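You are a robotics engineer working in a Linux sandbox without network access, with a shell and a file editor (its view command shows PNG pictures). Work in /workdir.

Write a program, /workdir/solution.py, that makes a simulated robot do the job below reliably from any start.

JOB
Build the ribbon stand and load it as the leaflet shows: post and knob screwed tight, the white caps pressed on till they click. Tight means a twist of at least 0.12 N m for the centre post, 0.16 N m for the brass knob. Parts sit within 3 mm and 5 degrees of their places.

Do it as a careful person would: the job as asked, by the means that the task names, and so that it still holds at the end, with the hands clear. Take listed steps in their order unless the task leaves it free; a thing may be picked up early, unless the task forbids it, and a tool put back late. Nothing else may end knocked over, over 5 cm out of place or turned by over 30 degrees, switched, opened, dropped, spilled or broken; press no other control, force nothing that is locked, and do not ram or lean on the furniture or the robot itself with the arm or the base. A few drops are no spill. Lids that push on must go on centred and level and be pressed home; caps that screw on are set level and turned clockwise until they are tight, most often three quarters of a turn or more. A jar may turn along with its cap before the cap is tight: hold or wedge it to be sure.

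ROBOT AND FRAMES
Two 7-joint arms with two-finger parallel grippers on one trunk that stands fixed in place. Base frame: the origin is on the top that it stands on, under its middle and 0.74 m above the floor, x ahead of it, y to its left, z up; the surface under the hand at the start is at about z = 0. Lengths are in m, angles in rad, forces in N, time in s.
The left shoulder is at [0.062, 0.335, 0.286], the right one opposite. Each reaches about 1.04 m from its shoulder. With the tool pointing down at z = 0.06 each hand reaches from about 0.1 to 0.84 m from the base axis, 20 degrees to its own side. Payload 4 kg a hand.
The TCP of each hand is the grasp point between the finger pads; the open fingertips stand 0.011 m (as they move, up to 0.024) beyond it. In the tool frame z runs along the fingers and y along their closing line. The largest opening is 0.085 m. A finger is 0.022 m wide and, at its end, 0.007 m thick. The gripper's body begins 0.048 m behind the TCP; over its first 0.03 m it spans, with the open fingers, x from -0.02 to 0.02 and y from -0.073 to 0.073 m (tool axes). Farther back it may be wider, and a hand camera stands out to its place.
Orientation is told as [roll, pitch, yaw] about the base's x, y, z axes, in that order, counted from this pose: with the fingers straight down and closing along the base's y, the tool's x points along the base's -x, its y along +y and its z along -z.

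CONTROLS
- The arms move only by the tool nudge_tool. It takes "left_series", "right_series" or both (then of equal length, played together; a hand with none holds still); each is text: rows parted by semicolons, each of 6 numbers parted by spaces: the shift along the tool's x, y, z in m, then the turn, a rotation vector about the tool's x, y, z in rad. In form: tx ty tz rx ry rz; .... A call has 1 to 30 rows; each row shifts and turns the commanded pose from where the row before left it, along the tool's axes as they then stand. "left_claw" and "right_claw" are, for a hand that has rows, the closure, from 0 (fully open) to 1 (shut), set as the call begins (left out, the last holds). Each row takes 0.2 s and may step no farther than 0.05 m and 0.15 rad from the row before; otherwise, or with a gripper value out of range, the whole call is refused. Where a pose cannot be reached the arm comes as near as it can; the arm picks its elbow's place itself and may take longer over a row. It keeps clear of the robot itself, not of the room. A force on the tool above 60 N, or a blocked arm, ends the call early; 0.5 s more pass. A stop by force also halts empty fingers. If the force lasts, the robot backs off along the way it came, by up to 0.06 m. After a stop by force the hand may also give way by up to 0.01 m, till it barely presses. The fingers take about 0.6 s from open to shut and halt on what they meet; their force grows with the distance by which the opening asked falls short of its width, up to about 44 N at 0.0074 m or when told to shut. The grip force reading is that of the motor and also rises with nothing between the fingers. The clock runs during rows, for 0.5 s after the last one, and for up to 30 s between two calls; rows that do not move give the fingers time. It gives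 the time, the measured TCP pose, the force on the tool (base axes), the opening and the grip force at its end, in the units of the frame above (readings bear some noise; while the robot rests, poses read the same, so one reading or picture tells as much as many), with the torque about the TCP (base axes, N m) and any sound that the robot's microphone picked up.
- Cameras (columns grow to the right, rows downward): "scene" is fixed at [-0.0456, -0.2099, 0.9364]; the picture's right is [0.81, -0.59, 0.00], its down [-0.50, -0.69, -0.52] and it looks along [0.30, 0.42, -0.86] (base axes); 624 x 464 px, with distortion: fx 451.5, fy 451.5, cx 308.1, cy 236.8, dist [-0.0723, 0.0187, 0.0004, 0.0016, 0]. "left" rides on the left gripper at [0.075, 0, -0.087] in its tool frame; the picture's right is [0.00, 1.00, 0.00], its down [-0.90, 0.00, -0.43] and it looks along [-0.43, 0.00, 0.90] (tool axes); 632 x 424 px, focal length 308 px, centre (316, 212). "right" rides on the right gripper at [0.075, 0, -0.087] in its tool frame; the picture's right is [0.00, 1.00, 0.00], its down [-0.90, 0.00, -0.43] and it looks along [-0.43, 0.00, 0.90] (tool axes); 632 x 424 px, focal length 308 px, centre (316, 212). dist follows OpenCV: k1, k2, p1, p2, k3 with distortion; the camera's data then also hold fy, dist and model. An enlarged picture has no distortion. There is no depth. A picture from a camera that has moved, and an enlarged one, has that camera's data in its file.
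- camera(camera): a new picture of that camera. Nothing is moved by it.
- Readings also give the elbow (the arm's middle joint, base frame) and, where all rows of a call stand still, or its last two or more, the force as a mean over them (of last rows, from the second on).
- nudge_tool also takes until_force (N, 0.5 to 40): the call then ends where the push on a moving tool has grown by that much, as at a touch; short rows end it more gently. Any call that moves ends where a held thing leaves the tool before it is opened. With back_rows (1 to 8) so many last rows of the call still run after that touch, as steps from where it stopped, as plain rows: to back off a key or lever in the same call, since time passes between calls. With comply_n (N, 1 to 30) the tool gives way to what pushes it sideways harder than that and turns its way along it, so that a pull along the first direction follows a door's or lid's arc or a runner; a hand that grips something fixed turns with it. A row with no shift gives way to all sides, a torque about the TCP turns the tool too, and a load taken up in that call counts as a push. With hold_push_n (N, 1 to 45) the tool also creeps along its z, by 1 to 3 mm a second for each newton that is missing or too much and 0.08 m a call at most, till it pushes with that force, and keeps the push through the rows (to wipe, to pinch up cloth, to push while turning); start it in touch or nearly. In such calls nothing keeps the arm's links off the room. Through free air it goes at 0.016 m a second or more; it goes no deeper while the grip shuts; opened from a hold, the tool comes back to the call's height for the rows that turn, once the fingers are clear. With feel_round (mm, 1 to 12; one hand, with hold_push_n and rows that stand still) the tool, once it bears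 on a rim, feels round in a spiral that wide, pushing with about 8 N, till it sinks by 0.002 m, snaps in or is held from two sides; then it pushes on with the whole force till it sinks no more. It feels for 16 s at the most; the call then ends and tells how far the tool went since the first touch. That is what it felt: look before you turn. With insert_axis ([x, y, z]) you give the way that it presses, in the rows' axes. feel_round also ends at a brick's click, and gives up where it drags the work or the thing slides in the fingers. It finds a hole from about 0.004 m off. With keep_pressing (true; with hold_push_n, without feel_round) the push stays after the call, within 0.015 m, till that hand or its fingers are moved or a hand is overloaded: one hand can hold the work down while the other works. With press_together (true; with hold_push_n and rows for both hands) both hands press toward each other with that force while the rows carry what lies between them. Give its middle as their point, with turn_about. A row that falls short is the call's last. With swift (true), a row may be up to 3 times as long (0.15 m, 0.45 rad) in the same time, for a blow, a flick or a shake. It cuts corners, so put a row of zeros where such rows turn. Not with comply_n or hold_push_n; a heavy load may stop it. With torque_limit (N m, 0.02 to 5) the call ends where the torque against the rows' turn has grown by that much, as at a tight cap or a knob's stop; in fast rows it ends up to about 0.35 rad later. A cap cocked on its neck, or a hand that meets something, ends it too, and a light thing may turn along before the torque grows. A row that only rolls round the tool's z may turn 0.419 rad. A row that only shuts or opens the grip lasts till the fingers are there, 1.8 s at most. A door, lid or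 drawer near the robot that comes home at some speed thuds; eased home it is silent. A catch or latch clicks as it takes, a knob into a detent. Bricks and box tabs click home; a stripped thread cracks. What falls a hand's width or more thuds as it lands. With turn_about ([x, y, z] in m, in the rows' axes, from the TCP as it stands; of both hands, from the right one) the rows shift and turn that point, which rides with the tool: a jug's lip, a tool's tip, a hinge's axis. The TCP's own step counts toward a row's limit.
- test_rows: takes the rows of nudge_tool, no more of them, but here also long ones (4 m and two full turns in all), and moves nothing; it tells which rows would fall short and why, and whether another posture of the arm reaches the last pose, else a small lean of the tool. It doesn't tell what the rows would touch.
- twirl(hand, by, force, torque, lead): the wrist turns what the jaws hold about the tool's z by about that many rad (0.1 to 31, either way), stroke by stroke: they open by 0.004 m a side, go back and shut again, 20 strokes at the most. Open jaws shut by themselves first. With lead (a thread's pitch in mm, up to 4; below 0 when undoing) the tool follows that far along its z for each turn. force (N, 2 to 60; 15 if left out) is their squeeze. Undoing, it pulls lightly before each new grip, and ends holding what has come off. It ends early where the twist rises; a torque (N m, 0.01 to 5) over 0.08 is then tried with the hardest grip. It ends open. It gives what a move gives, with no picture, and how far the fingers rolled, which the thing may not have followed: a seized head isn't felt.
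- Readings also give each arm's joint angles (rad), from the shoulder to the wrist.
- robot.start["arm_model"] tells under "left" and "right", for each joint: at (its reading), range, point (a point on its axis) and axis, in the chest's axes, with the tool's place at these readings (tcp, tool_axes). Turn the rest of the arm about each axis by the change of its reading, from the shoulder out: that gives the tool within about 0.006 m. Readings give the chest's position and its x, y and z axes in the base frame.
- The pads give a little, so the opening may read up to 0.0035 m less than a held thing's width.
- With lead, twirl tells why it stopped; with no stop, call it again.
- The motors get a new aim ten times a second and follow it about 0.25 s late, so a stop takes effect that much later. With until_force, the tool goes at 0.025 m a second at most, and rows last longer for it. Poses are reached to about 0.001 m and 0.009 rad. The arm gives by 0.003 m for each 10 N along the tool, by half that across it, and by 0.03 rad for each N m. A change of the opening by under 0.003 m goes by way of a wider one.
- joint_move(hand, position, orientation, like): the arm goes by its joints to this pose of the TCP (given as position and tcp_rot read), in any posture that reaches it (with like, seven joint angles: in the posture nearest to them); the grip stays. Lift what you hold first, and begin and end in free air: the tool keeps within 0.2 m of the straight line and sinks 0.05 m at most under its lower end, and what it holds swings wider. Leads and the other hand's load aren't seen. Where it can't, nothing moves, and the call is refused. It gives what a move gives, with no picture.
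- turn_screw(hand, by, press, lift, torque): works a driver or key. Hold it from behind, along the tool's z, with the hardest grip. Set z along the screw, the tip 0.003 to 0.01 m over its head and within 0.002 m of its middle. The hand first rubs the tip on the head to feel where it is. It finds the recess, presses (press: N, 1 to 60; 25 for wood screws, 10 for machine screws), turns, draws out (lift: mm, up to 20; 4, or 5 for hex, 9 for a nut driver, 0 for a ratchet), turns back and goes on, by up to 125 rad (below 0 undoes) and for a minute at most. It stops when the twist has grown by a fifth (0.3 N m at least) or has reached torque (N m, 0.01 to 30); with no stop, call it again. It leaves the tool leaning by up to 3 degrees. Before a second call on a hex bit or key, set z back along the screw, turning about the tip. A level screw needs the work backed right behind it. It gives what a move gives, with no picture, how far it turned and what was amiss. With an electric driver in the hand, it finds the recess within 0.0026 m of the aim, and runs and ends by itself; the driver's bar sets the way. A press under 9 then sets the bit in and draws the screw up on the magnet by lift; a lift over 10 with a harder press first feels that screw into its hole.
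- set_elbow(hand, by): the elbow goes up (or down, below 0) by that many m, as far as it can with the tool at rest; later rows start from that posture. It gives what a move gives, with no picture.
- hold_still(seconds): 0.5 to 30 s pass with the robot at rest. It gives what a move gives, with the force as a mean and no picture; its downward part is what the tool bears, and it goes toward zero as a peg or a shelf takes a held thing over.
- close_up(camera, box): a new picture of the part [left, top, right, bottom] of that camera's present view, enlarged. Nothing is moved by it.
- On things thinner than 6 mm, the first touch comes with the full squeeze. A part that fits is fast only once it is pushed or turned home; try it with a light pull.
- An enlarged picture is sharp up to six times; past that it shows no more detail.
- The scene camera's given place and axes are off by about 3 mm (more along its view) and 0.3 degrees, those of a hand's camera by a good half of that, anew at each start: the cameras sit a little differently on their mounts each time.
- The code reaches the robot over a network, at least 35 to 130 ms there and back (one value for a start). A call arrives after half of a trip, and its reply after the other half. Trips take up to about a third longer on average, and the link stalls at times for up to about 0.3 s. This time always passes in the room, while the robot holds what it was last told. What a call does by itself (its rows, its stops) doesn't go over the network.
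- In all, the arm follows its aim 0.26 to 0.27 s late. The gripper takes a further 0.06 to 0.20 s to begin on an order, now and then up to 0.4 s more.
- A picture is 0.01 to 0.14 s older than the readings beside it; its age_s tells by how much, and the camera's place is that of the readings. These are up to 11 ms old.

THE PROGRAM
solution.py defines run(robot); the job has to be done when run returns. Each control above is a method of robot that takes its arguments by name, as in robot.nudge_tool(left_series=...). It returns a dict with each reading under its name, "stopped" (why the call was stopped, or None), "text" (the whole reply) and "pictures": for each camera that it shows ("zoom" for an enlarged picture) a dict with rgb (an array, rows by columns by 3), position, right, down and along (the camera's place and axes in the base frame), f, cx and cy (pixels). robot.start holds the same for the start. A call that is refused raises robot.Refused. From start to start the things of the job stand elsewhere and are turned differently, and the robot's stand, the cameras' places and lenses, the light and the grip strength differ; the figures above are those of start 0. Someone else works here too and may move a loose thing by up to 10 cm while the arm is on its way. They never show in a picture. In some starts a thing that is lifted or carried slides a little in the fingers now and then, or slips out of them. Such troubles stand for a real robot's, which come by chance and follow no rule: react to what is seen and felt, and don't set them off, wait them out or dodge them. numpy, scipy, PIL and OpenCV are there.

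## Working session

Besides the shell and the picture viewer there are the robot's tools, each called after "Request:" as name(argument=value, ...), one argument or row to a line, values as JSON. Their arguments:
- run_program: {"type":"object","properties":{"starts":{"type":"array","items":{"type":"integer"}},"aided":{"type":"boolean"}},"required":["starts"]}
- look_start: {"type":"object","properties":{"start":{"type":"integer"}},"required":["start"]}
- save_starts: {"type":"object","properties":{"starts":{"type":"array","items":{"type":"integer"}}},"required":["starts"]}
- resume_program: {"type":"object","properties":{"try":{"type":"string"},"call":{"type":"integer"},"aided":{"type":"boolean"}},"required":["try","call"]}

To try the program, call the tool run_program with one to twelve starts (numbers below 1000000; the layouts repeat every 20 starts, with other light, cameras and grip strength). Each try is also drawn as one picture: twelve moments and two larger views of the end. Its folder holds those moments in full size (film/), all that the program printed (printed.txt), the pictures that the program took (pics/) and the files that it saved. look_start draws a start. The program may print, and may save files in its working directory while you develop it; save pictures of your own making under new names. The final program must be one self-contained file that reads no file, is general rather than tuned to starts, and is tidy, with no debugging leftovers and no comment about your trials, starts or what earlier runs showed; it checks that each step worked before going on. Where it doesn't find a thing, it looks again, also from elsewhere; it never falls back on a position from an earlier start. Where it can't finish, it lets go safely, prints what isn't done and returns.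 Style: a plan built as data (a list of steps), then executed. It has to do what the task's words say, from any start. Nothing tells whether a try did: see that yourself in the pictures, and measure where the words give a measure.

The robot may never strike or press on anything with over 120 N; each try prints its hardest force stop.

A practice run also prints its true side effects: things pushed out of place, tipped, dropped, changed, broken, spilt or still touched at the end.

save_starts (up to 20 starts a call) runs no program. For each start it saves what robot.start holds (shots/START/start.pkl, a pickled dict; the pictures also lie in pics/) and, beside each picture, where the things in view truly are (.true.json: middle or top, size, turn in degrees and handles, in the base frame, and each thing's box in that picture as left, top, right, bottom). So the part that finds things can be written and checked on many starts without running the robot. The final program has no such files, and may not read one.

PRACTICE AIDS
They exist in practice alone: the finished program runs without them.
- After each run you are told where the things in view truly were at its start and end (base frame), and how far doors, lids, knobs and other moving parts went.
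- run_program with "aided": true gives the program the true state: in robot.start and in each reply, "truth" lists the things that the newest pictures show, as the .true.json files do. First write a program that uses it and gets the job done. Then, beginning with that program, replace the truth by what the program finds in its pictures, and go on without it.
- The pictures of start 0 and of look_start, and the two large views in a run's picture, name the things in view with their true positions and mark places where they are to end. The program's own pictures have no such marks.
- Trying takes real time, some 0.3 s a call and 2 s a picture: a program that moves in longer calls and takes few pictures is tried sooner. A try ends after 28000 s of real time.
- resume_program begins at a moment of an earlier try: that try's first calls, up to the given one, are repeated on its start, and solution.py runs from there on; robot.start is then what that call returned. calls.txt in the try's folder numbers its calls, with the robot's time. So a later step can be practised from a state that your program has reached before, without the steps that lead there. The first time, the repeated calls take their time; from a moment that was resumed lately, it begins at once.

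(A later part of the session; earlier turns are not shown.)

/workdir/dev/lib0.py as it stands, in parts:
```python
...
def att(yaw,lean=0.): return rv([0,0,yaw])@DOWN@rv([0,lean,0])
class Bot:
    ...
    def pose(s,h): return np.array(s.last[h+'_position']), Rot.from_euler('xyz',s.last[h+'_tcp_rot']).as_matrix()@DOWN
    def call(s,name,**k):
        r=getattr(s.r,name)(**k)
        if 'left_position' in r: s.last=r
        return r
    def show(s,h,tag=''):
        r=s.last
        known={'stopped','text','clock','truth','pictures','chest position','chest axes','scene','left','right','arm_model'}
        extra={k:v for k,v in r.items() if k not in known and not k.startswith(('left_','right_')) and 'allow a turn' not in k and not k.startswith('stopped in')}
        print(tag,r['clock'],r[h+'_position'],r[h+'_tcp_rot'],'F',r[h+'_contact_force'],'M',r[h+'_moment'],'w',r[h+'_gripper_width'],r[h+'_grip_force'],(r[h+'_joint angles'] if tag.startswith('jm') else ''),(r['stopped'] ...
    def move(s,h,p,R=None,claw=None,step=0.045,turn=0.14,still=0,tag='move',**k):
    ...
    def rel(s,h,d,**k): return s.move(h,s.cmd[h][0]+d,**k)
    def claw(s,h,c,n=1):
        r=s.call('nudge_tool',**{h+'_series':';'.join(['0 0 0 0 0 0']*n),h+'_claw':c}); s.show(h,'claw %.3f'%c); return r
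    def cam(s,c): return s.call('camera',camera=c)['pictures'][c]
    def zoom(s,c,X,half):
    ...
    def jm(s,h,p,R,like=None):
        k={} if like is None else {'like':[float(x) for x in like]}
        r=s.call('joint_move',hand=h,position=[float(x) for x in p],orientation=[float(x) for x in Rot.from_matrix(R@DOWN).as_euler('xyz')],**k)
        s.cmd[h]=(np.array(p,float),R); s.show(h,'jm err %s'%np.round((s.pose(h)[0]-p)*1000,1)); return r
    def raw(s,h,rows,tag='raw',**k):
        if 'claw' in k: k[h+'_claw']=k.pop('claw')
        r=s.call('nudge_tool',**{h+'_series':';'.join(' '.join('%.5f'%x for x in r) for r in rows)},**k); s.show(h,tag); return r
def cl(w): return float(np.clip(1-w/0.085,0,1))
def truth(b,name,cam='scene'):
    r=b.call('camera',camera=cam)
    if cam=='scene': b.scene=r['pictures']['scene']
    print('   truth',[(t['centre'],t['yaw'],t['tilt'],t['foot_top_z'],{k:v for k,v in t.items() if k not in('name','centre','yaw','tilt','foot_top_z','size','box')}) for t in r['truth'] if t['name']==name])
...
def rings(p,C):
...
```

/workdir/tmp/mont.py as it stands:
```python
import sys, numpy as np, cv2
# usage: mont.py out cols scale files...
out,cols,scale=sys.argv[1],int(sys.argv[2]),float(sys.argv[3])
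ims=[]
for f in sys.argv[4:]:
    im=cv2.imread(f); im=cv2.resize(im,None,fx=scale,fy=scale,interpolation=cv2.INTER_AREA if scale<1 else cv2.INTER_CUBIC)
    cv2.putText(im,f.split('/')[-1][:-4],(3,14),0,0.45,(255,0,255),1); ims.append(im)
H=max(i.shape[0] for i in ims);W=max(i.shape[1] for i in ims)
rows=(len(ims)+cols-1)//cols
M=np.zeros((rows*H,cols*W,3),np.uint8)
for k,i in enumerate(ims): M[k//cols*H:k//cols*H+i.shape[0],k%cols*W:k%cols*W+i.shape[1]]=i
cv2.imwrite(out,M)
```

Request:
resume_program(
  try="runs/007_start9",
  call=77,
  aided=true,
)

```text
start 9: the program ran to its end; ended at 393 s after 68 calls; force stops 0; side effects: stand plate is still touched; picture: runs/008_start9/film.png
truly, at the start (base frame, m): stand peg middle [0.42, 0.47, 0.076], turned -90.0 degrees; stand peg middle [0.42, 0.42, 0.076], turned -90.0 degrees; stand peg middle [0.42, 0.37, 0.076], turned -90.0 degrees; ribbon spool middle [0.33, -0.092, 0.02], turned -90.0 degrees; ribbon spool middle [0.443, -0.177, 0.02], turned -139.0 degrees; ribbon spool middle [0.452, 0.171, 0.02], turned -90.0 degrees; tape roll middle [0.216, -0.018, 0.02], turned -99.0 degrees; tape roll middle [0.33, -0.008, 0.02], turned -90.0 degrees; tape roll middle [0.458, -0.273, 0.013], turned -150.0 degrees; twine bobbin middle [0.35, -0.173, 0.02], turned 13.0 degrees; twine bobbin middle [0.438, -0.038, 0.02], turned -46.0 degrees; top plate middle [0.289, 0.432, 0.027], turned -80.0 degrees; centre post middle [0.42, 0.315, 0.066], turned -90.0 degrees; peg cap middle [0.177, 0.066, 0.01], turned 87.0 degrees; peg cap middle [0.529, 0.39, 0.01], turned -54.0 degrees; peg cap middle [0.108, 0.243, 0.01], turned 168.0 degrees
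truly, at the end (base frame, m): stand peg middle [0.287, 0.198, 0.076], turned -59.0 degrees; stand peg middle [0.371, 0.15, 0.076], turned -180.0 degrees; stand peg middle [0.287, 0.101, 0.076], turned -108.0 degrees; ribbon spool middle [0.371, 0.15, 0.046], turned 180.0 degrees; ribbon spool middle [0.443, -0.177, 0.02], turned -139.0 degrees; ribbon spool middle [0.452, 0.171, 0.02], turned -90.0 degrees; tape roll middle [0.216, -0.018, 0.02], turned -99.0 degrees; tape roll middle [0.287, 0.198, 0.046], turned -59.0 degrees; tape roll middle [0.458, -0.273, 0.013], turned -150.0 degrees; twine bobbin middle [0.095, -0.173, 0.013], turned 123.0 degrees; twine bobbin middle [0.35, -0.173, 0.02], turned 13.0 degrees; twine bobbin middle [0.286, 0.103, 0.046], turned -73.0 degrees; top plate middle [0.329, 0.149, 0.121], turned -90.0 degrees; centre post middle [0.315, 0.15, 0.086], turned -84.0 degrees; peg cap middle [0.177, 0.066, 0.01], turned 87.0 degrees; peg cap middle [0.529, 0.39, 0.01], turned -54.0 degrees
0.  20.9] [1. 3. 3.] 361.5 [0.2895, 0.1015, 0.0909] [-0.003, 0.0, -2.091] F [0.3, -0.2, 1.0] M [-0.01, 0.01, -0.02] w 0.0424 20.9  stopped in row 19 (left hand): the force on the tool changed by as much as was asked; the commanded pose now lies on the row's line, as far along as t 
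claw 0.176 362.9 [0.2895, 0.1015, 0.0909] [-0.003, 0.0, -2.091] F [-0.4, -0.8, 0.3] M [0.0, 0.0, 0.03] w 0.0701 0.1   
move err [-0.9 -0.3 -0.1] [0. 0. 1.] 364.4 [0.2888, 0.1012, 0.2408] [0.0, 0.0, -2.093] F [0.3, -0.1, -0.9] M [0.02, 0.0, -0.03] w 0.0701 0.0   
   truth [([0.095, -0.173, 0.013], 123.0, 0, [0.0, 0.026], {}), ([0.35, -0.173, 0.02], 13.0, 0, [0.007, 0.033], {}), ([0.286, 0.103, 0.046], -73.0, 0, [0.033, 0.059], {})]
173.9815480709076
jm err [-0.1 -0.5 -0.1] 371.4 [0.2956, 0.4331, 0.2399] [-0.005, 0.003, -2.967] F [0.3, 0.3, 0.0] M [-0.02, 0.0, 0.0] w 0.0701 0.1 [-0.127, -0.049, 0.274, 2.14, 0.019, 1.044, 0.216]  
move err [ 1.1 -0.2 -0.2] [-2.  3.  0.] 374.1 [0.2968, 0.4334, 0.0598] [0.002, -0.003, -2.967] F [-0.2, -0.5, -0.5] M [0.01, 0.02, -0.01] w 0.036 0.0   
move err [ 0.5 -0.3  5.9] [-2.  3. -2.] 378.1 [0.2962, 0.4333, 0.0459] [0.002, -0.003, -2.969] F [0.4, -0.3, 0.1] M [-0.01, 0.01, -0.03] w 0.036 0.1  stopped in row 17 (left hand): the force on the tool changed by as much as was asked; the commanded pose now lies on the row's line, as far along as t 
move err [ 0.5 -0.4  0.1] [-2.  3. -2.] 379.7 [0.2962, 0.4332, 0.048] [0.002, -0.003, -2.969] F [0.3, 0.2, 0.2] M [0.02, -0.02, 0.02] w 0.036 0.0   
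claw 1.000 381.2 [0.2962, 0.4331, 0.0479] [0.002, -0.003, -2.969] F [0.0, 1.3, 0.2] M [-0.01, 0.05, -0.01] w 0.0305 20.9   
move err [-0.5 -0.2  0.7] [-2.  3.  0.] 383.3 [0.2952, 0.4334, 0.2486] [0.002, -0.003, -2.967] F [-0.7, -1.3, -0.8] M [-0.01, 0.02, 0.02] w 0.0305 20.9   
jm err [-0.6 -0.6 -0.1] 386.5 [0.3357, 0.1487, 0.2399] [-0.002, 0.002, 3.142] F [0.5, 0.7, -0.6] M [0.01, 0.02, 0.01] w 0.0305 21.0 [0.501, 0.136, -0.091, 1.946, 0.017, 1.061, -0.6]  
move err [-0.5 -0.3  0. ] [ 2. -2. -0.] 387.8 [0.3358, 0.149, 0.175] [-0.002, 0.002, 3.142] F [-0.5, 0.2, 1.0] M [0.0, -0.03, 0.01] w 0.0305 20.7   
move err [ 0.1 -0.4 12. ] [ 2. -2. -1.] 392.4 [0.3364, 0.1489, 0.142] [-0.002, 0.002, -3.142] F [0.6, 0.0, 1.3] M [0.03, 0.03, 0.01] w 0.0305 20.4  stopped in row 19 (left hand): the force on the tool changed by as much as was asked; the commanded pose now lies on the row's line, as far along as t 
   truth [([0.329, 0.149, 0.121], -90.0, 0, [0.117, 0.126], {})]
```

```bash
cd /workdir/runs/008_start9; grep -E 'rings|stopped|claw|truth' printed.txt | head -20| sed 's/stopped in row/STOP/; s/the force on.*//' | cut -c1-200; tail -4 calls.txt; cd pics; python3 /workdir/tmp/mont.py /workdir/tmp/m.png 4 0.7 $(ls *left.png *zoom.png | tail -11)
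```

```text
   rings [0.3146 0.1503 0.0298] [   0.   120.1 -120. ]
   rings [0.3159 0.1483 0.0298] [ 1.0e-01  1.2e+02 -1.2e+02]
claw 1.000 276.3 [0.4206, 0.4699, 0.1121] [-0.002, -0.002, -1.571] F [-0.4, 0.0, 0.6] M [-0.04, 0.02, -0.02] w 0.0121 20.8   
move err [0.2 0.3 7.1] [-1.  2. -0.] 289.6 [0.2878, 0.1974, 0.1121] [-0.002, 0.0, -1.047] F [0.3, 0.6, -0.1] M [-0.01, -0.01, 0.01] w 0.0121 20.7  STOP 17 (left hand): 
claw 0.588 290.6 [0.2878, 0.1974, 0.112] [-0.004, 0.0, -1.047] F [0.0, -0.5, 0.1] M [0.01, 0.0, 0.0] w 0.0352 0.1   
   truth [([0.287, 0.198, 0.076], -59.0, 0, [0.013, 0.139], {}), ([0.371, 0.15, 0.076], -180.0, 0, [0.013, 0.139], {}), ([0.287, 0.101, 0.076], -108.0, 0, [0.013, 0.139], {})]
claw 1.000 300.3 [0.3305, -0.0914, 0.0322] [-0.002, -0.002, -1.569] F [-0.6, -0.1, 0.4] M [0.0, 0.03, 0.0] w 0.0514 20.8   
move err [ 0.9  0.2 20.7] [-4.  0.  1.] 315.4 [0.3713, 0.1495, 0.0907] [0.004, 0.0, 3.141] F [0.4, -0.2, 0.7] M [0.02, 0.01, 0.02] w 0.0514 20.4  STOP 19 (left hand): 
claw 0.176 316.9 [0.3712, 0.1495, 0.0907] [0.004, 0.0, 3.141] F [0.5, 0.3, 0.0] M [0.01, 0.0, 0.02] w 0.0707 0.1   
   truth [([0.371, 0.15, 0.046], 180.0, 0, [0.033, 0.059], {}), ([0.443, -0.177, 0.02], -139.0, 0, [0.007, 0.033], {}), ([0.452, 0.171, 0.02], -90.0, 0, [0.007, 0.033], {})]
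claw 1.000 329.1 [0.331, -0.0081, 0.032] [-0.002, 0.003, -1.569] F [0.0, -0.5, 0.4] M [0.02, -0.03, 0.03] w 0.0456 20.9   
move err [-0.   0.1 20.6] [2. 3. 2.] 340.0 [0.2906, 0.1972, 0.0906] [-0.002, 0.003, -1.045] F [0.0, 1.6, 1.5] M [0.02, 0.03, 0.02] w 0.0456 21.1  STOP 19 (left hand): 
claw 0.176 341.4 [0.2906, 0.1972, 0.0907] [-0.002, 0.003, -1.045] F [0.0, -0.6, -0.7] M [0.0, -0.03, 0.01] w 0.07 0.0   
   truth [([0.216, -0.018, 0.02], -99.0, 0, [0.007, 0.033], {}), ([0.287, 0.198, 0.046], -59.0, 0, [0.033, 0.059], {}), ([0.458, -0.273, 0.013], -150.0, 0, [0.0, 0.026], {})]
claw 1.000 351.1 [0.4372, -0.0378, 0.0321] [0.002, -0.002, -1.571] F [-0.5, 0.5, 1.1] M [0.0, -0.05, -0.03] w 0.0424 20.3   
move err [-0.2 -0.  20.9] [1. 3. 3.] 361.5 [0.2895, 0.1015, 0.0909] [-0.003, 0.0, -2.091] F [0.3, -0.2, 1.0] M [-0.01, 0.01, -0.02] w 0.0424 20.9  STOP 19 (left hand): 
claw 0.176 362.9 [0.2895, 0.1015, 0.0909] [-0.003, 0.0, -2.091] F [-0.4, -0.8, 0.3] M [0.0, 0.0, 0.03] w 0.0701 0.1   
   truth [([0.095, -0.173, 0.013], 123.0, 0, [0.0, 0.026], {}), ([0.35, -0.173, 0.02], 13.0, 0, [0.007, 0.033], {}), ([0.286, 0.103, 0.046], -73.0, 0, [0.033, 0.059], {})]
move err [ 0.5 -0.3  5.9] [-2.  3. -2.] 378.1 [0.2962, 0.4333, 0.0459] [0.002, -0.003, -2.969] F [0.4, -0.3, 0.1] M [-0.01, 0.01, -0.03] w 0.036 0.1  STOP 17 (left hand): 
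claw 1.000 381.2 [0.2962, 0.4331, 0.0479] [0.002, -0.003, -2.969] F [0.0, 1.3, 0.2] M [-0.01, 0.05, -0.01] w 0.0305 20.9   
142 387.9 s camera
143 392.4 s nudge_tool
144 392.6 s camera
145 392.7 s close_up
```

View /workdir/tmp/m.png

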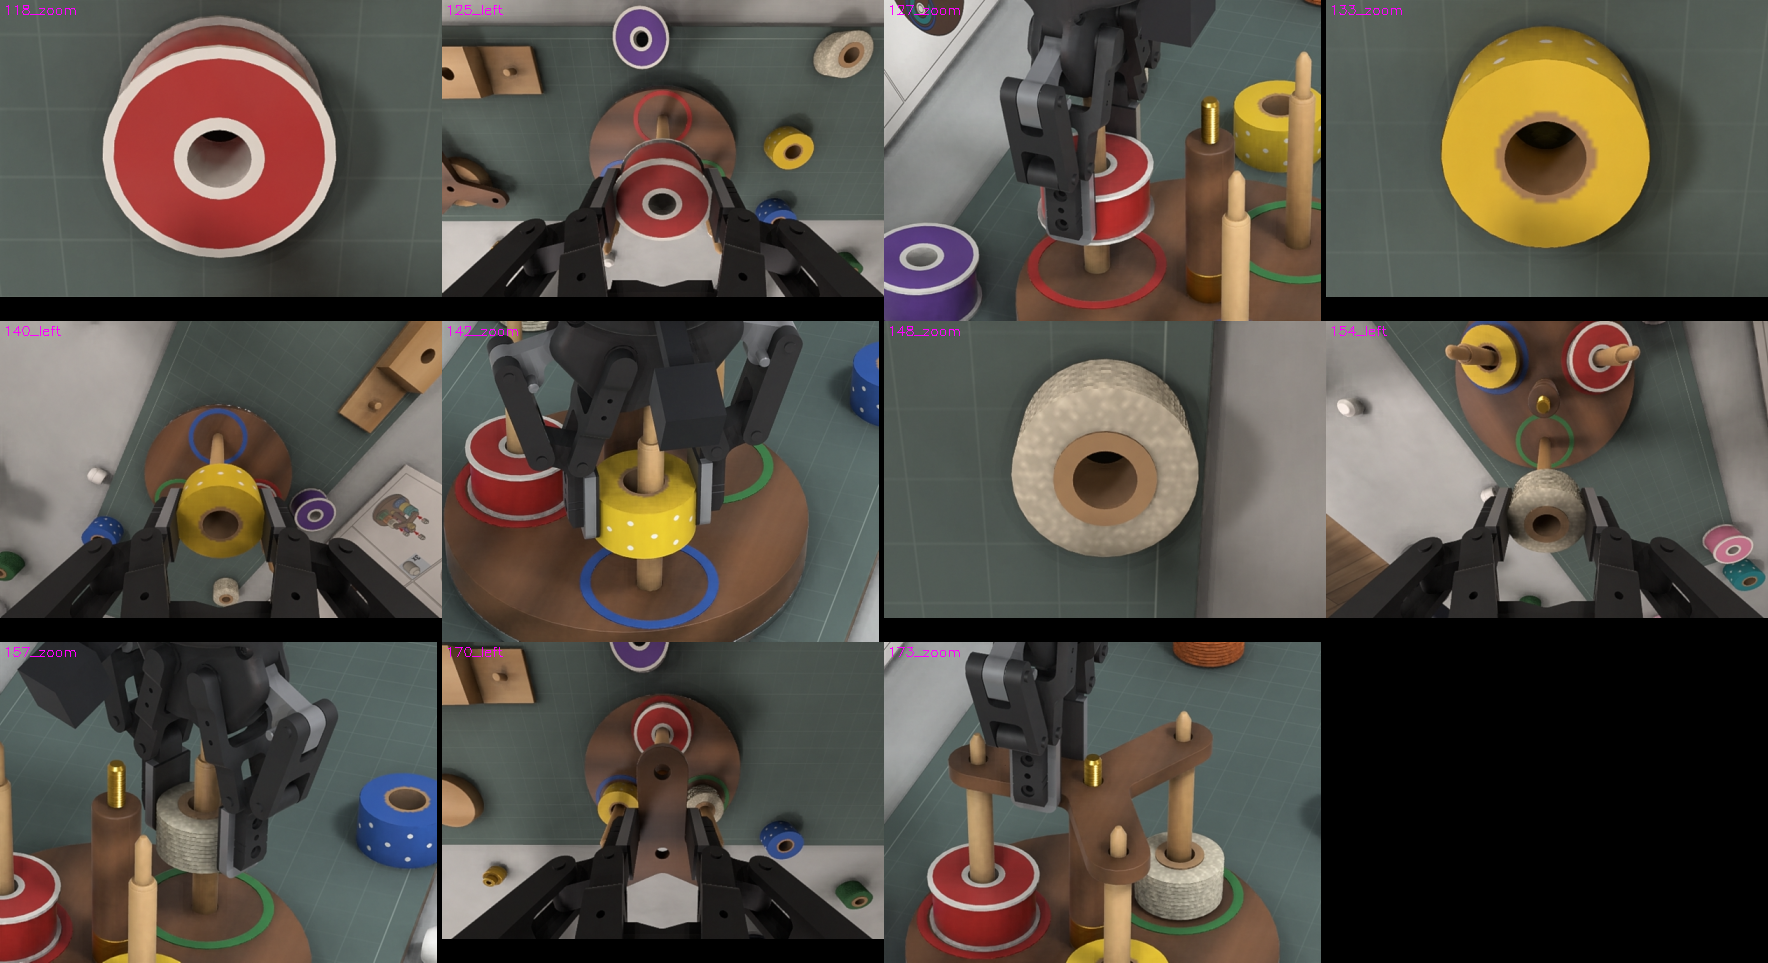

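```bash
cd /workdir; cat > dev/t1.py <<'E'
def run(robot):
    b=Bot(robot); h='left'; t=time.time()
    C=np.array([0.315,0.15,0]); R=att(np.pi); like=[0.3,0.3,0,1.7,0,1.2,0]
    b.claw(h,cl(0.04)); b.rel(h,[0,0,0.1]); truth(b,'top plate')
    b.jm(h,[0.529,0.39,0.24],R,like); b.move(h,[0.529,0.39,0.03],step=0.03); b.claw(h,1); b.rel(h,[0,0,0.2]); 
    b.jm(h,[0.37,0.15,0.22],R,like); b.move(h,[0.37,0.15,0.18],step=0.02); b.zoom(h,[0.37,0.15,0.155],0.025)
    b.move(h,[0.37,0.15,0.15],step=0.001,until_force=3); truth(b,'peg cap'); b.zoom('scene',[0.37,0.15,0.14],0.05)
    for i in range(8):
        r=b.rel(h,[0,0,-0.0015],still=2)
        if r[h+'_contact_force'][2]>22: break
    truth(b,'peg cap'); b.zoom('scene',[0.37,0.15,0.14],0.05)
    b.claw(h,cl(0.035)); b.rel(h,[0,0,0.03]);b.claw(h,1); truth(b,'peg cap')
    b.move(h,[0.37,0.15,0.15],step=0.001,until_force=3)
    for i in range(8):
        r=b.rel(h,[0,0,-0.0015],still=2)
        if r[h+'_contact_force'][2]>30: break
    b.rel(h,[0,0,0.1]); truth(b,'peg cap')
    b.jm(h,[0.35,0.2,0.25],att(np.pi),like); b.claw(h,0)
    b.jm('right',[0.35,-0.1,0.3],att(np.pi/2,1.13),[0,0.3,0,1.7,0,1.2,0]); b.zoom('right',[0.35,0.2,0.35],0.135)
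    b.jm(h,[0.35,0.2,0.25],att(np.pi/2),like)
    for w in (0.085,0.06,0.035,0.0): b.claw(h,cl(w)); b.zoom('right',[0.35,0.2,0.35],0.135); b.cam(h)
E
cat dev/lib0.py dev/t1.py > solution.py
```

```text
(no output)
```

Request:
resume_program(
  try="runs/008_start9",
  call=143,
  aided=true,
)

```text
start 9: the program crashed; ended at 445 s after 41 calls; force stops 0; side effects: none; picture: runs/009_start9/film.png
truly, at the start (base frame, m): stand peg middle [0.42, 0.47, 0.076], turned -90.0 degrees; stand peg middle [0.42, 0.42, 0.076], turned -90.0 degrees; stand peg middle [0.42, 0.37, 0.076], turned -90.0 degrees; ribbon spool middle [0.33, -0.092, 0.02], turned -90.0 degrees; ribbon spool middle [0.443, -0.177, 0.02], turned -139.0 degrees; ribbon spool middle [0.452, 0.171, 0.02], turned -90.0 degrees; tape roll middle [0.216, -0.018, 0.02], turned -99.0 degrees; tape roll middle [0.33, -0.008, 0.02], turned -90.0 degrees; tape roll middle [0.458, -0.273, 0.013], turned -150.0 degrees; twine bobbin middle [0.35, -0.173, 0.02], turned 13.0 degrees; twine bobbin middle [0.438, -0.038, 0.02], turned -46.0 degrees; top plate middle [0.289, 0.432, 0.027], turned -80.0 degrees; centre post middle [0.42, 0.315, 0.066], turned -90.0 degrees; peg cap middle [0.177, 0.066, 0.01], turned 87.0 degrees; peg cap middle [0.529, 0.39, 0.01], turned -54.0 degrees; peg cap middle [0.108, 0.243, 0.01], turned 168.0 degrees
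truly, at the end (base frame, m): stand peg middle [0.287, 0.198, 0.076], turned -59.0 degrees; stand peg middle [0.371, 0.15, 0.076], turned -179.0 degrees; stand peg middle [0.287, 0.101, 0.076], turned -108.0 degrees; ribbon spool middle [0.371, 0.15, 0.046], turned 180.0 degrees; ribbon spool middle [0.443, -0.177, 0.02], turned -139.0 degrees; ribbon spool middle [0.452, 0.171, 0.02], turned -90.0 degrees; tape roll middle [0.216, -0.018, 0.02], turned -99.0 degrees; tape roll middle [0.287, 0.198, 0.046], turned -59.0 degrees; tape roll middle [0.458, -0.273, 0.013], turned -150.0 degrees; twine bobbin middle [0.095, -0.173, 0.013], turned 123.0 degrees; twine bobbin middle [0.35, -0.173, 0.02], turned 13.0 degrees; twine bobbin middle [0.286, 0.103, 0.046], turned -73.0 degrees; top plate middle [0.329, 0.149, 0.121], turned -90.0 degrees; centre post middle [0.315, 0.15, 0.086], turned -84.0 degrees; peg cap middle [0.177, 0.066, 0.01], turned 87.0 degrees; peg cap middle [0.371, 0.15, 0.138], turned -54.0 degrees
32.8 [0.3704, 0.1496, 0.1706] [0.0, 0.004, 3.138] F [0.4, -0.3, 7.1] M [0.01, 0.03, 0.03] w 0.0 10.9   
move err [ 1.2 -0.8  4.1] [-0. -4. -2.] 434.0 [0.3712, 0.1492, 0.1705] [0.0, 0.004, 3.14] F [-0.1, 0.5, 8.7] M [0.03, 0.01, 0.03] w 0.0 11.0   
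move err [ 1.4 -1.2  5.5] [-2. -5. -2.] 435.3 [0.3714, 0.1488, 0.1704] [0.002, 0.005, 3.14] F [-0.2, 0.2, 12.2] M [0.02, 0.06, -0.03] w 0.0 11.6   
move err [ 1.6 -0.7  6.9] [-2. -7. -4.] 436.5 [0.3716, 0.1493, 0.1703] [0.002, 0.007, 3.138] F [-1.1, 0.1, 14.9] M [0.04, 0.04, -0.02] w 0.0 11.3   
move err [ 2.1 -1.4  8.2] [-3. -7. -4.] 437.8 [0.3721, 0.1486, 0.1701] [0.003, 0.007, 3.138] F [-0.8, 0.5, 16.1] M [0.02, 0.07, 0.01] w 0.0 11.3   
move err [ 2.2 -1.8  9.6] [-3. -9. -4.] 439.1 [0.3722, 0.1482, 0.17] [0.003, 0.009, 3.138] F [-0.1, 0.5, 21.0] M [0.01, 0.04, 0.02] w 0.0 11.2   
move err [ 2.2 -1.8 11.1] [ -5. -11.  -2.] 440.3 [0.3722, 0.1482, 0.17] [0.005, 0.011, 3.14] F [-0.2, 0.7, 23.1] M [-0.02, 0.05, -0.03] w 0.0 11.0   
move err [-1.6 -0.1 -0.3] [-0. -4. -4.] 441.6 [0.3684, 0.1499, 0.2586] [0.0, 0.004, 3.138] F [0.5, 0.3, 0.4] M [0.02, 0.01, -0.01] w 0.0 17.6   
   truth [([0.177, 0.066, 0.01], 87.0, 88, [-0.004, 0.024], {}), ([0.371, 0.15, 0.138], -54.0, 0, [0.128, 0.147], {})]
jm err [-0.6  0.  -0.2] 443.1 [0.3494, 0.2, 0.2498] [0.0, 0.0, 3.14] F [0.7, 0.0, 0.4] M [0.01, 0.02, 0.0] w 0.0 17.1 [0.684, 0.087, 0.29, 1.969, -0.028, 1.089, -0.38]  
claw 0.000 444.7 [0.3496, 0.1998, 0.25] [0.0, 0.001, 3.14] F [0.5, -0.7, -0.5] M [0.0, -0.02, 0.0] w 0.0854 0.0   
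Traceback (most recent call last):
  File "solution.py", line 94, in run
    b.jm('right',[0.35,-0.1,0.3],att(np.pi/2,1.13),[0,0.3,0,1.7,0,1.2,0]); b.zoom('right',[0.35,0.2,0.35],0.135)
    ~~~~^^^^^^^^^^^^^^^^^^^^^^^^^^^^^^^^^^^^^^^^^^^^^^^^^^^^^^^^^^^^^^^^^
  File "solution.py", line 49, in jm
    r=s.call('joint_move',hand=h,position=[float(x) for x in p],orientation=[float(x) for x in Rot.from_matrix(R@DOWN).as_euler('xyz')],**k)
  File "solution.py", line 10, in call
    r=getattr(s.r,name)(**k)
Refused: it found no way there; nothing moved
```

```bash
cd /workdir/runs/009_start9; head -26 printed.txt| sed 's/stopped in row/STOP/; s/the force on.*as t //' | cut -c1-220; tail -3 calls.txt; cd pics; python3 /workdir/tmp/mont.py /workdir/tmp/m.png 3 0.8 $(ls *zoom.png | tail -3)
```

```text
claw 0.529 394.0 [0.3361, 0.15, 0.1421] [-0.002, 0.002, -3.142] F [0.6, 0.8, 0.2] M [0.03, 0.01, -0.01] w 0.04 0.2   
move err [ 0.   1.2 -0.2] [-2. -3.  2.] 395.2 [0.3362, 0.1503, 0.2419] [0.0, 0.005, -3.14] F [-0.4, -0.8, -0.4] M [0.01, 0.0, 0.04] w 0.0404 0.0   
   truth [([0.329, 0.149, 0.121], -90.0, 0, [0.117, 0.125], {})]
jm err [ 0.   0.  -0.2] 398.5 [0.529, 0.39, 0.2398] [-0.001, 0.0, 3.138] F [-0.1, 0.7, -0.1] M [-0.01, -0.02, -0.02] w 0.0404 0.1 [-0.012, 0.443, 0.176, 1.51, -0.08, 1.196, 0.204]  
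move err [ 0. -1. -1.] [ 1.  2. -4.] 400.7 [0.529, 0.389, 0.029] [-0.001, -0.002, 3.138] F [-0.8, -0.3, 0.7] M [0.0, 0.0, -0.01] w 0.0399 0.0   
claw 1.000 402.0 [0.5292, 0.3888, 0.029] [-0.001, 0.0, 3.138] F [1.3, 0.1, 0.2] M [-0.01, 0.0, 0.01] w 0.0196 20.8   
move err [-0.6 -1.4  0.5] [ 1. -0. -4.] 403.8 [0.5284, 0.3886, 0.2305] [-0.001, 0.0, 3.138] F [0.7, -0.6, -0.2] M [-0.02, 0.0, -0.03] w 0.0196 21.0   
jm err [-0.3  0.2  0.1] 406.6 [0.3697, 0.1502, 0.2201] [-0.001, 0.0, 3.138] F [-0.2, 0.4, -0.2] M [-0.01, -0.01, 0.0] w 0.0196 20.1 [0.635, 0.218, 0.134, 1.915, -0.033, 1.012, -0.483]  
move err [-1.   0.1 -0.9] [ 1. -0. -4.] 407.8 [0.369, 0.1501, 0.1791] [-0.001, 0.0, 3.138] F [-0.2, -0.5, -0.2] M [0.0, -0.03, 0.0] w 0.0196 21.3   
move err [ 0.1 -0.3  6.7] [ 1. -0. -4.] 413.8 [0.3701, 0.1497, 0.1567] [-0.001, 0.0, 3.138] F [-1.0, -0.2, 2.0] M [-0.01, -0.04, 0.02] w 0.0196 20.9  STOP 26 (left hand): {'heard': 'snap'}
   truth [([0.177, 0.066, 0.01], 87.0, 88, [-0.004, 0.024], {}), ([0.369, 0.15, 0.138], -54.0, 1, [0.128, 0.147], {})]
move err [ 0.3 -0.4  1.4] [ 1. -0. -4.] 415.4 [0.3703, 0.1496, 0.1566] [-0.001, 0.0, 3.138] F [0.3, -0.2, 2.8] M [-0.01, -0.02, 0.01] w 0.0196 20.5   
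move err [ 0.4 -0.6  2.7] [-0. -2. -4.] 416.7 [0.3704, 0.1494, 0.1564] [0.0, 0.002, 3.138] F [0.3, -0.2, 7.5] M [0.0, -0.02, -0.01] w 0.0196 20.9   
move err [ 0.5 -0.6  4. ] [-0. -4. -4.] 417.9 [0.3705, 0.1494, 0.1562] [0.0, 0.004, 3.138] F [0.3, 0.7, 8.2] M [-0.02, -0.04, 0.02] w 0.0196 20.2   
move err [ 0.8 -0.8  4.1] [-0. -4. -4.] 419.2 [0.3708, 0.1492, 0.1548] [0.0, 0.004, 3.138] F [-0.2, -0.3, 9.1] M [0.03, 0.01, -0.02] w 0.0196 20.7   
move err [ 0.8 -0.8  4.6] [-0. -4. -4.] 420.4 [0.3708, 0.1492, 0.1538] [0.0, 0.004, 3.138] F [-0.1, 1.3, 8.2] M [-0.04, 0.01, 0.0] w 0.0196 20.7   
move err [ 0.6 -0.8  3.7] [-0. -4. -4.] 421.7 [0.3706, 0.1492, 0.1514] [0.0, 0.004, 3.138] F [0.3, 0.0, 9.0] M [0.02, -0.02, -0.01] w 0.0196 20.8   
move err [ 0.8 -0.6  3.8] [-0. -4. -4.] 423.0 [0.3708, 0.1494, 0.15] [0.0, 0.004, 3.138] F [-0.3, -0.5, 9.3] M [0.03, -0.05, -0.02] w 0.0196 20.4   
move err [ 0.5 -0.7  4.5] [-0. -2. -4.] 424.2 [0.3705, 0.1493, 0.1492] [0.0, 0.002, 3.138] F [1.0, -0.4, 8.8] M [-0.01, 0.03, -0.03] w 0.0196 21.0   
   truth [([0.177, 0.066, 0.01], 87.0, 88, [-0.004, 0.024], {}), ([0.37, 0.149, 0.137], -53.0, 1, [0.128, 0.147], {})]
claw 0.588 426.0 [0.3705, 0.1493, 0.1493] [-0.002, 0.0, 3.138] F [-0.1, -0.6, -0.1] M [0.03, -0.02, -0.02] w 0.0356 0.0   
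move err [-0.4  0.2 -0.6] [ 2. -2. -4.] 426.8 [0.3696, 0.1502, 0.1741] [-0.002, 0.002, 3.138] F [-0.6, -0.3, 1.2] M [0.02, -0.05, -0.01] w 0.0356 0.0   
claw 1.000 428.1 [0.3696, 0.1502, 0.1742] [-0.002, 0.0, 3.138] F [0.0, 0.6, -0.5] M [-0.01, 0.0, 0.01] w 0.0 17.2   
   truth [([0.177, 0.066, 0.01], 87.0, 88, [-0.004, 0.024], {}), ([0.371, 0.149, 0.138], -53.0, 0, [0.128, 0.147], {})]
move err [ 0.2 -0.2 20.9] [ 2. -0. -4.] 430.3 [0.3702, 0.1498, 0.1709] [-0.002, 0.0, 3.138] F [-0.5, 0.8, 1.0] M [0.03, -0.02, -0.01] w 0.0 11.2  STOP 7 (left hand): the force on the tool changed by as much as was asked;
move err [-0.3  0.   1.2] [-0. -4. -2.] 431.5 [0.3697, 0.15, 0.1706] [0.0, 0.004, 3.14] F [0.4, -0.4, 4.9] M [-0.01, -0.01, 0.03] w 0.0 11.4   
181 441.7 s camera
182 443.1 s joint_move
183 444.7 s nudge_tool
```

View /workdir/tmp/m.png

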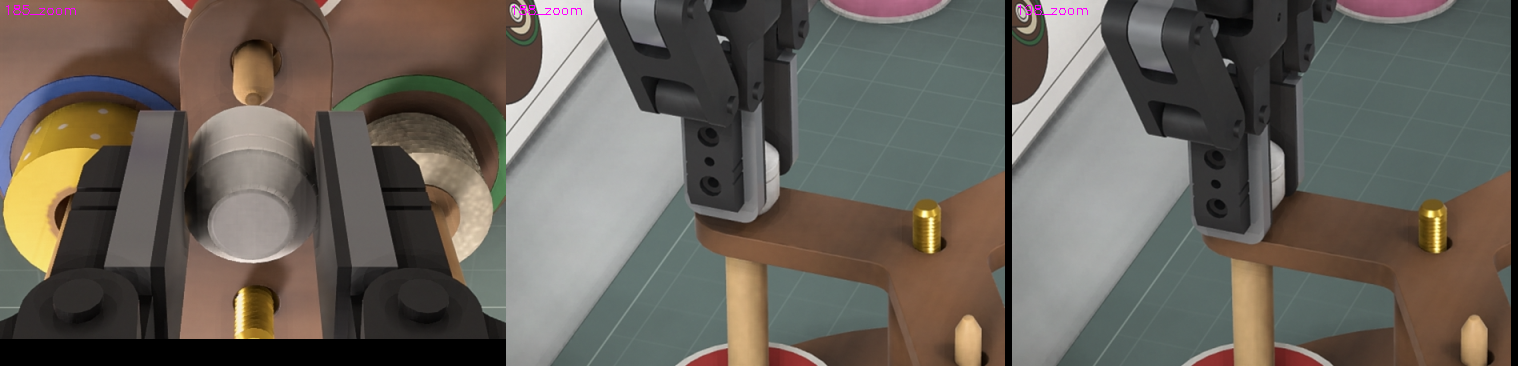

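```bash
cd /workdir
cat > dev/t1.py <<'E'
def run(robot):
    b=Bot(robot); h='left'; t=time.time(); b.scene=robot.start['pictures']['scene']
    n={565.6:18,451.5:0,504.4:1,441.7:6}[b.scene['f']]; print('T0',t)
    C=np.array([0.315,0.25,0]); R=att(-np.pi/2); like=[0.3,0.3,0,1.7,0,1.2,-1.6]
    b.jm('right',[0.35,-0.3,0.3],att(np.pi),[0,0.3,0,1.7,0,1.2,0])
    if n==18:
        a=np.arctan2(0.55-1.0529,0.3+0.2198)
        b.jm(h,[0.3,0.55,0.24],att(a-np.pi/2),[-0.7,0.3,0,1.7,0,1.2,0]); b.zoom('scene',[0.3,0.55,0.33],0.125)
        b.jm(h,[0.3,0.55,0.24],att(a),[-0.7,0.3,0,1.7,0,1.2,-1.5])
        for w in (0.085,0.06,0.035,0.0): b.claw(h,cl(w)); b.zoom('scene',[0.3,0.55,0.33],0.125); b.cam(h)
    b.jm(h,[0.42,0.415,0.24],R,like)
    b.move(h,[0.42,0.415,0.088],R,step=0.03,claw=cl(0.05))
    b.claw(h,1); b.rel(h,[0,0,0.15],step=0.03)
    b.jm(h,C+[0,0,0.24],att(-0.8),[0.3,0.3,0,1.7,0,1.2,-2.6])
    b.move(h,C+[0,0,0.125],step=0.03)
    b.move(h,C+[0,0,0.105],step=0.002,until_force=4)
    if n in (0,18):
        for i in range(4):
            b.raw(h,[[0,0,0.4*0.00125/6.283,0,0,0.4]]*13,'turn',torque_limit=0.12)
            b.claw(h,cl(0.032)); b.raw(h,[[0,0,0,0,0,-0.4]]*13,'back'); b.claw(h,1); print(time.time()-t)
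    r=b.call('twirl',hand=h,by=31.0,force=20,torque=0.2,lead=1.25); b.show(h,'twirl'); print(time.time()-t); truth(b,'centre post')
    if n!=18:
        for tq in (0.3,0.45,0.7):
            r=b.call('twirl',hand=h,by=1.0,force=40,torque=tq,lead=1.25); b.show(h,'twirl %s'%tq); print(time.time()-t); truth(b,'centre post')
        b.cmd[h]=b.pose(h); b.rel(h,[0,0,0.1]); rings(b.cam(h),C); return
    b.cmd[h]=b.pose(h); b.rel(h,[0,0,0.12])
    P=np.array([0.275,0.53,0]); a=np.radians(10); u=lambda a:np.array([np.cos(a),np.sin(a),0]); like=[0,0.3,0,1.7,0,1.2,0]
    b.jm(h,P+0.027*u(a)+[0,0,0.24],att(a+np.pi),like)
    b.move(h,P+0.027*u(a)+[0,0,0.048],claw=cl(0.036),step=0.02)
    b.claw(h,1); b.rel(h,[0,0,0.2],step=0.03); a=0
    b.jm(h,C+0.027*u(a)+[0,0,0.24],att(a+np.pi),like)
    b.move(h,C+0.027*u(a)+[0,0,0.175],step=0.03)
    b.move(h,C+0.027*u(a)+[0,0,0.14],step=0.002,until_force=4); b.claw(h,cl(0.05)); b.rel(h,[0,0,0.1]); truth(b,'top plate')
    b.jm(h,[0.301,0.648,0.24],att(np.pi),like); b.move(h,[0.301,0.648,0.08]); b.zoom(h,[0.301,0.648,0.012],0.025);b.zoom('scene',[0.301,0.648,0.012],0.03); b.zoom('scene',[0.444,0.672,0.01],0.03)
    b.move(h,[0.301,0.648,0.03],step=0.02); b.claw(h,1); b.rel(h,[0,0,0.2])
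    b.jm(h,C+[0,0,0.23],att(np.pi),like); b.move(h,C+[0,0,0.18],step=0.02); b.zoom(h,C+[0,0,0.155],0.03)
    b.move(h,C+[0,0,0.15],step=0.002,until_force=4); truth(b,'brass knob')
    r=b.call('twirl',hand=h,by=31.0,force=20,torque=0.24,lead=1.25); b.show(h,'twirl'); print(time.time()-t); truth(b,'brass knob')
    for tq in (0.3,0.45,0.7):
        r=b.call('twirl',hand=h,by=1.0,force=40,torque=tq,lead=1.25); b.show(h,'twirl %s'%tq); print(time.time()-t); truth(b,'brass knob'); truth(b,'centre post')
E
cat dev/lib0.py dev/t1.py > solution.py
```

```text
(no output)
```

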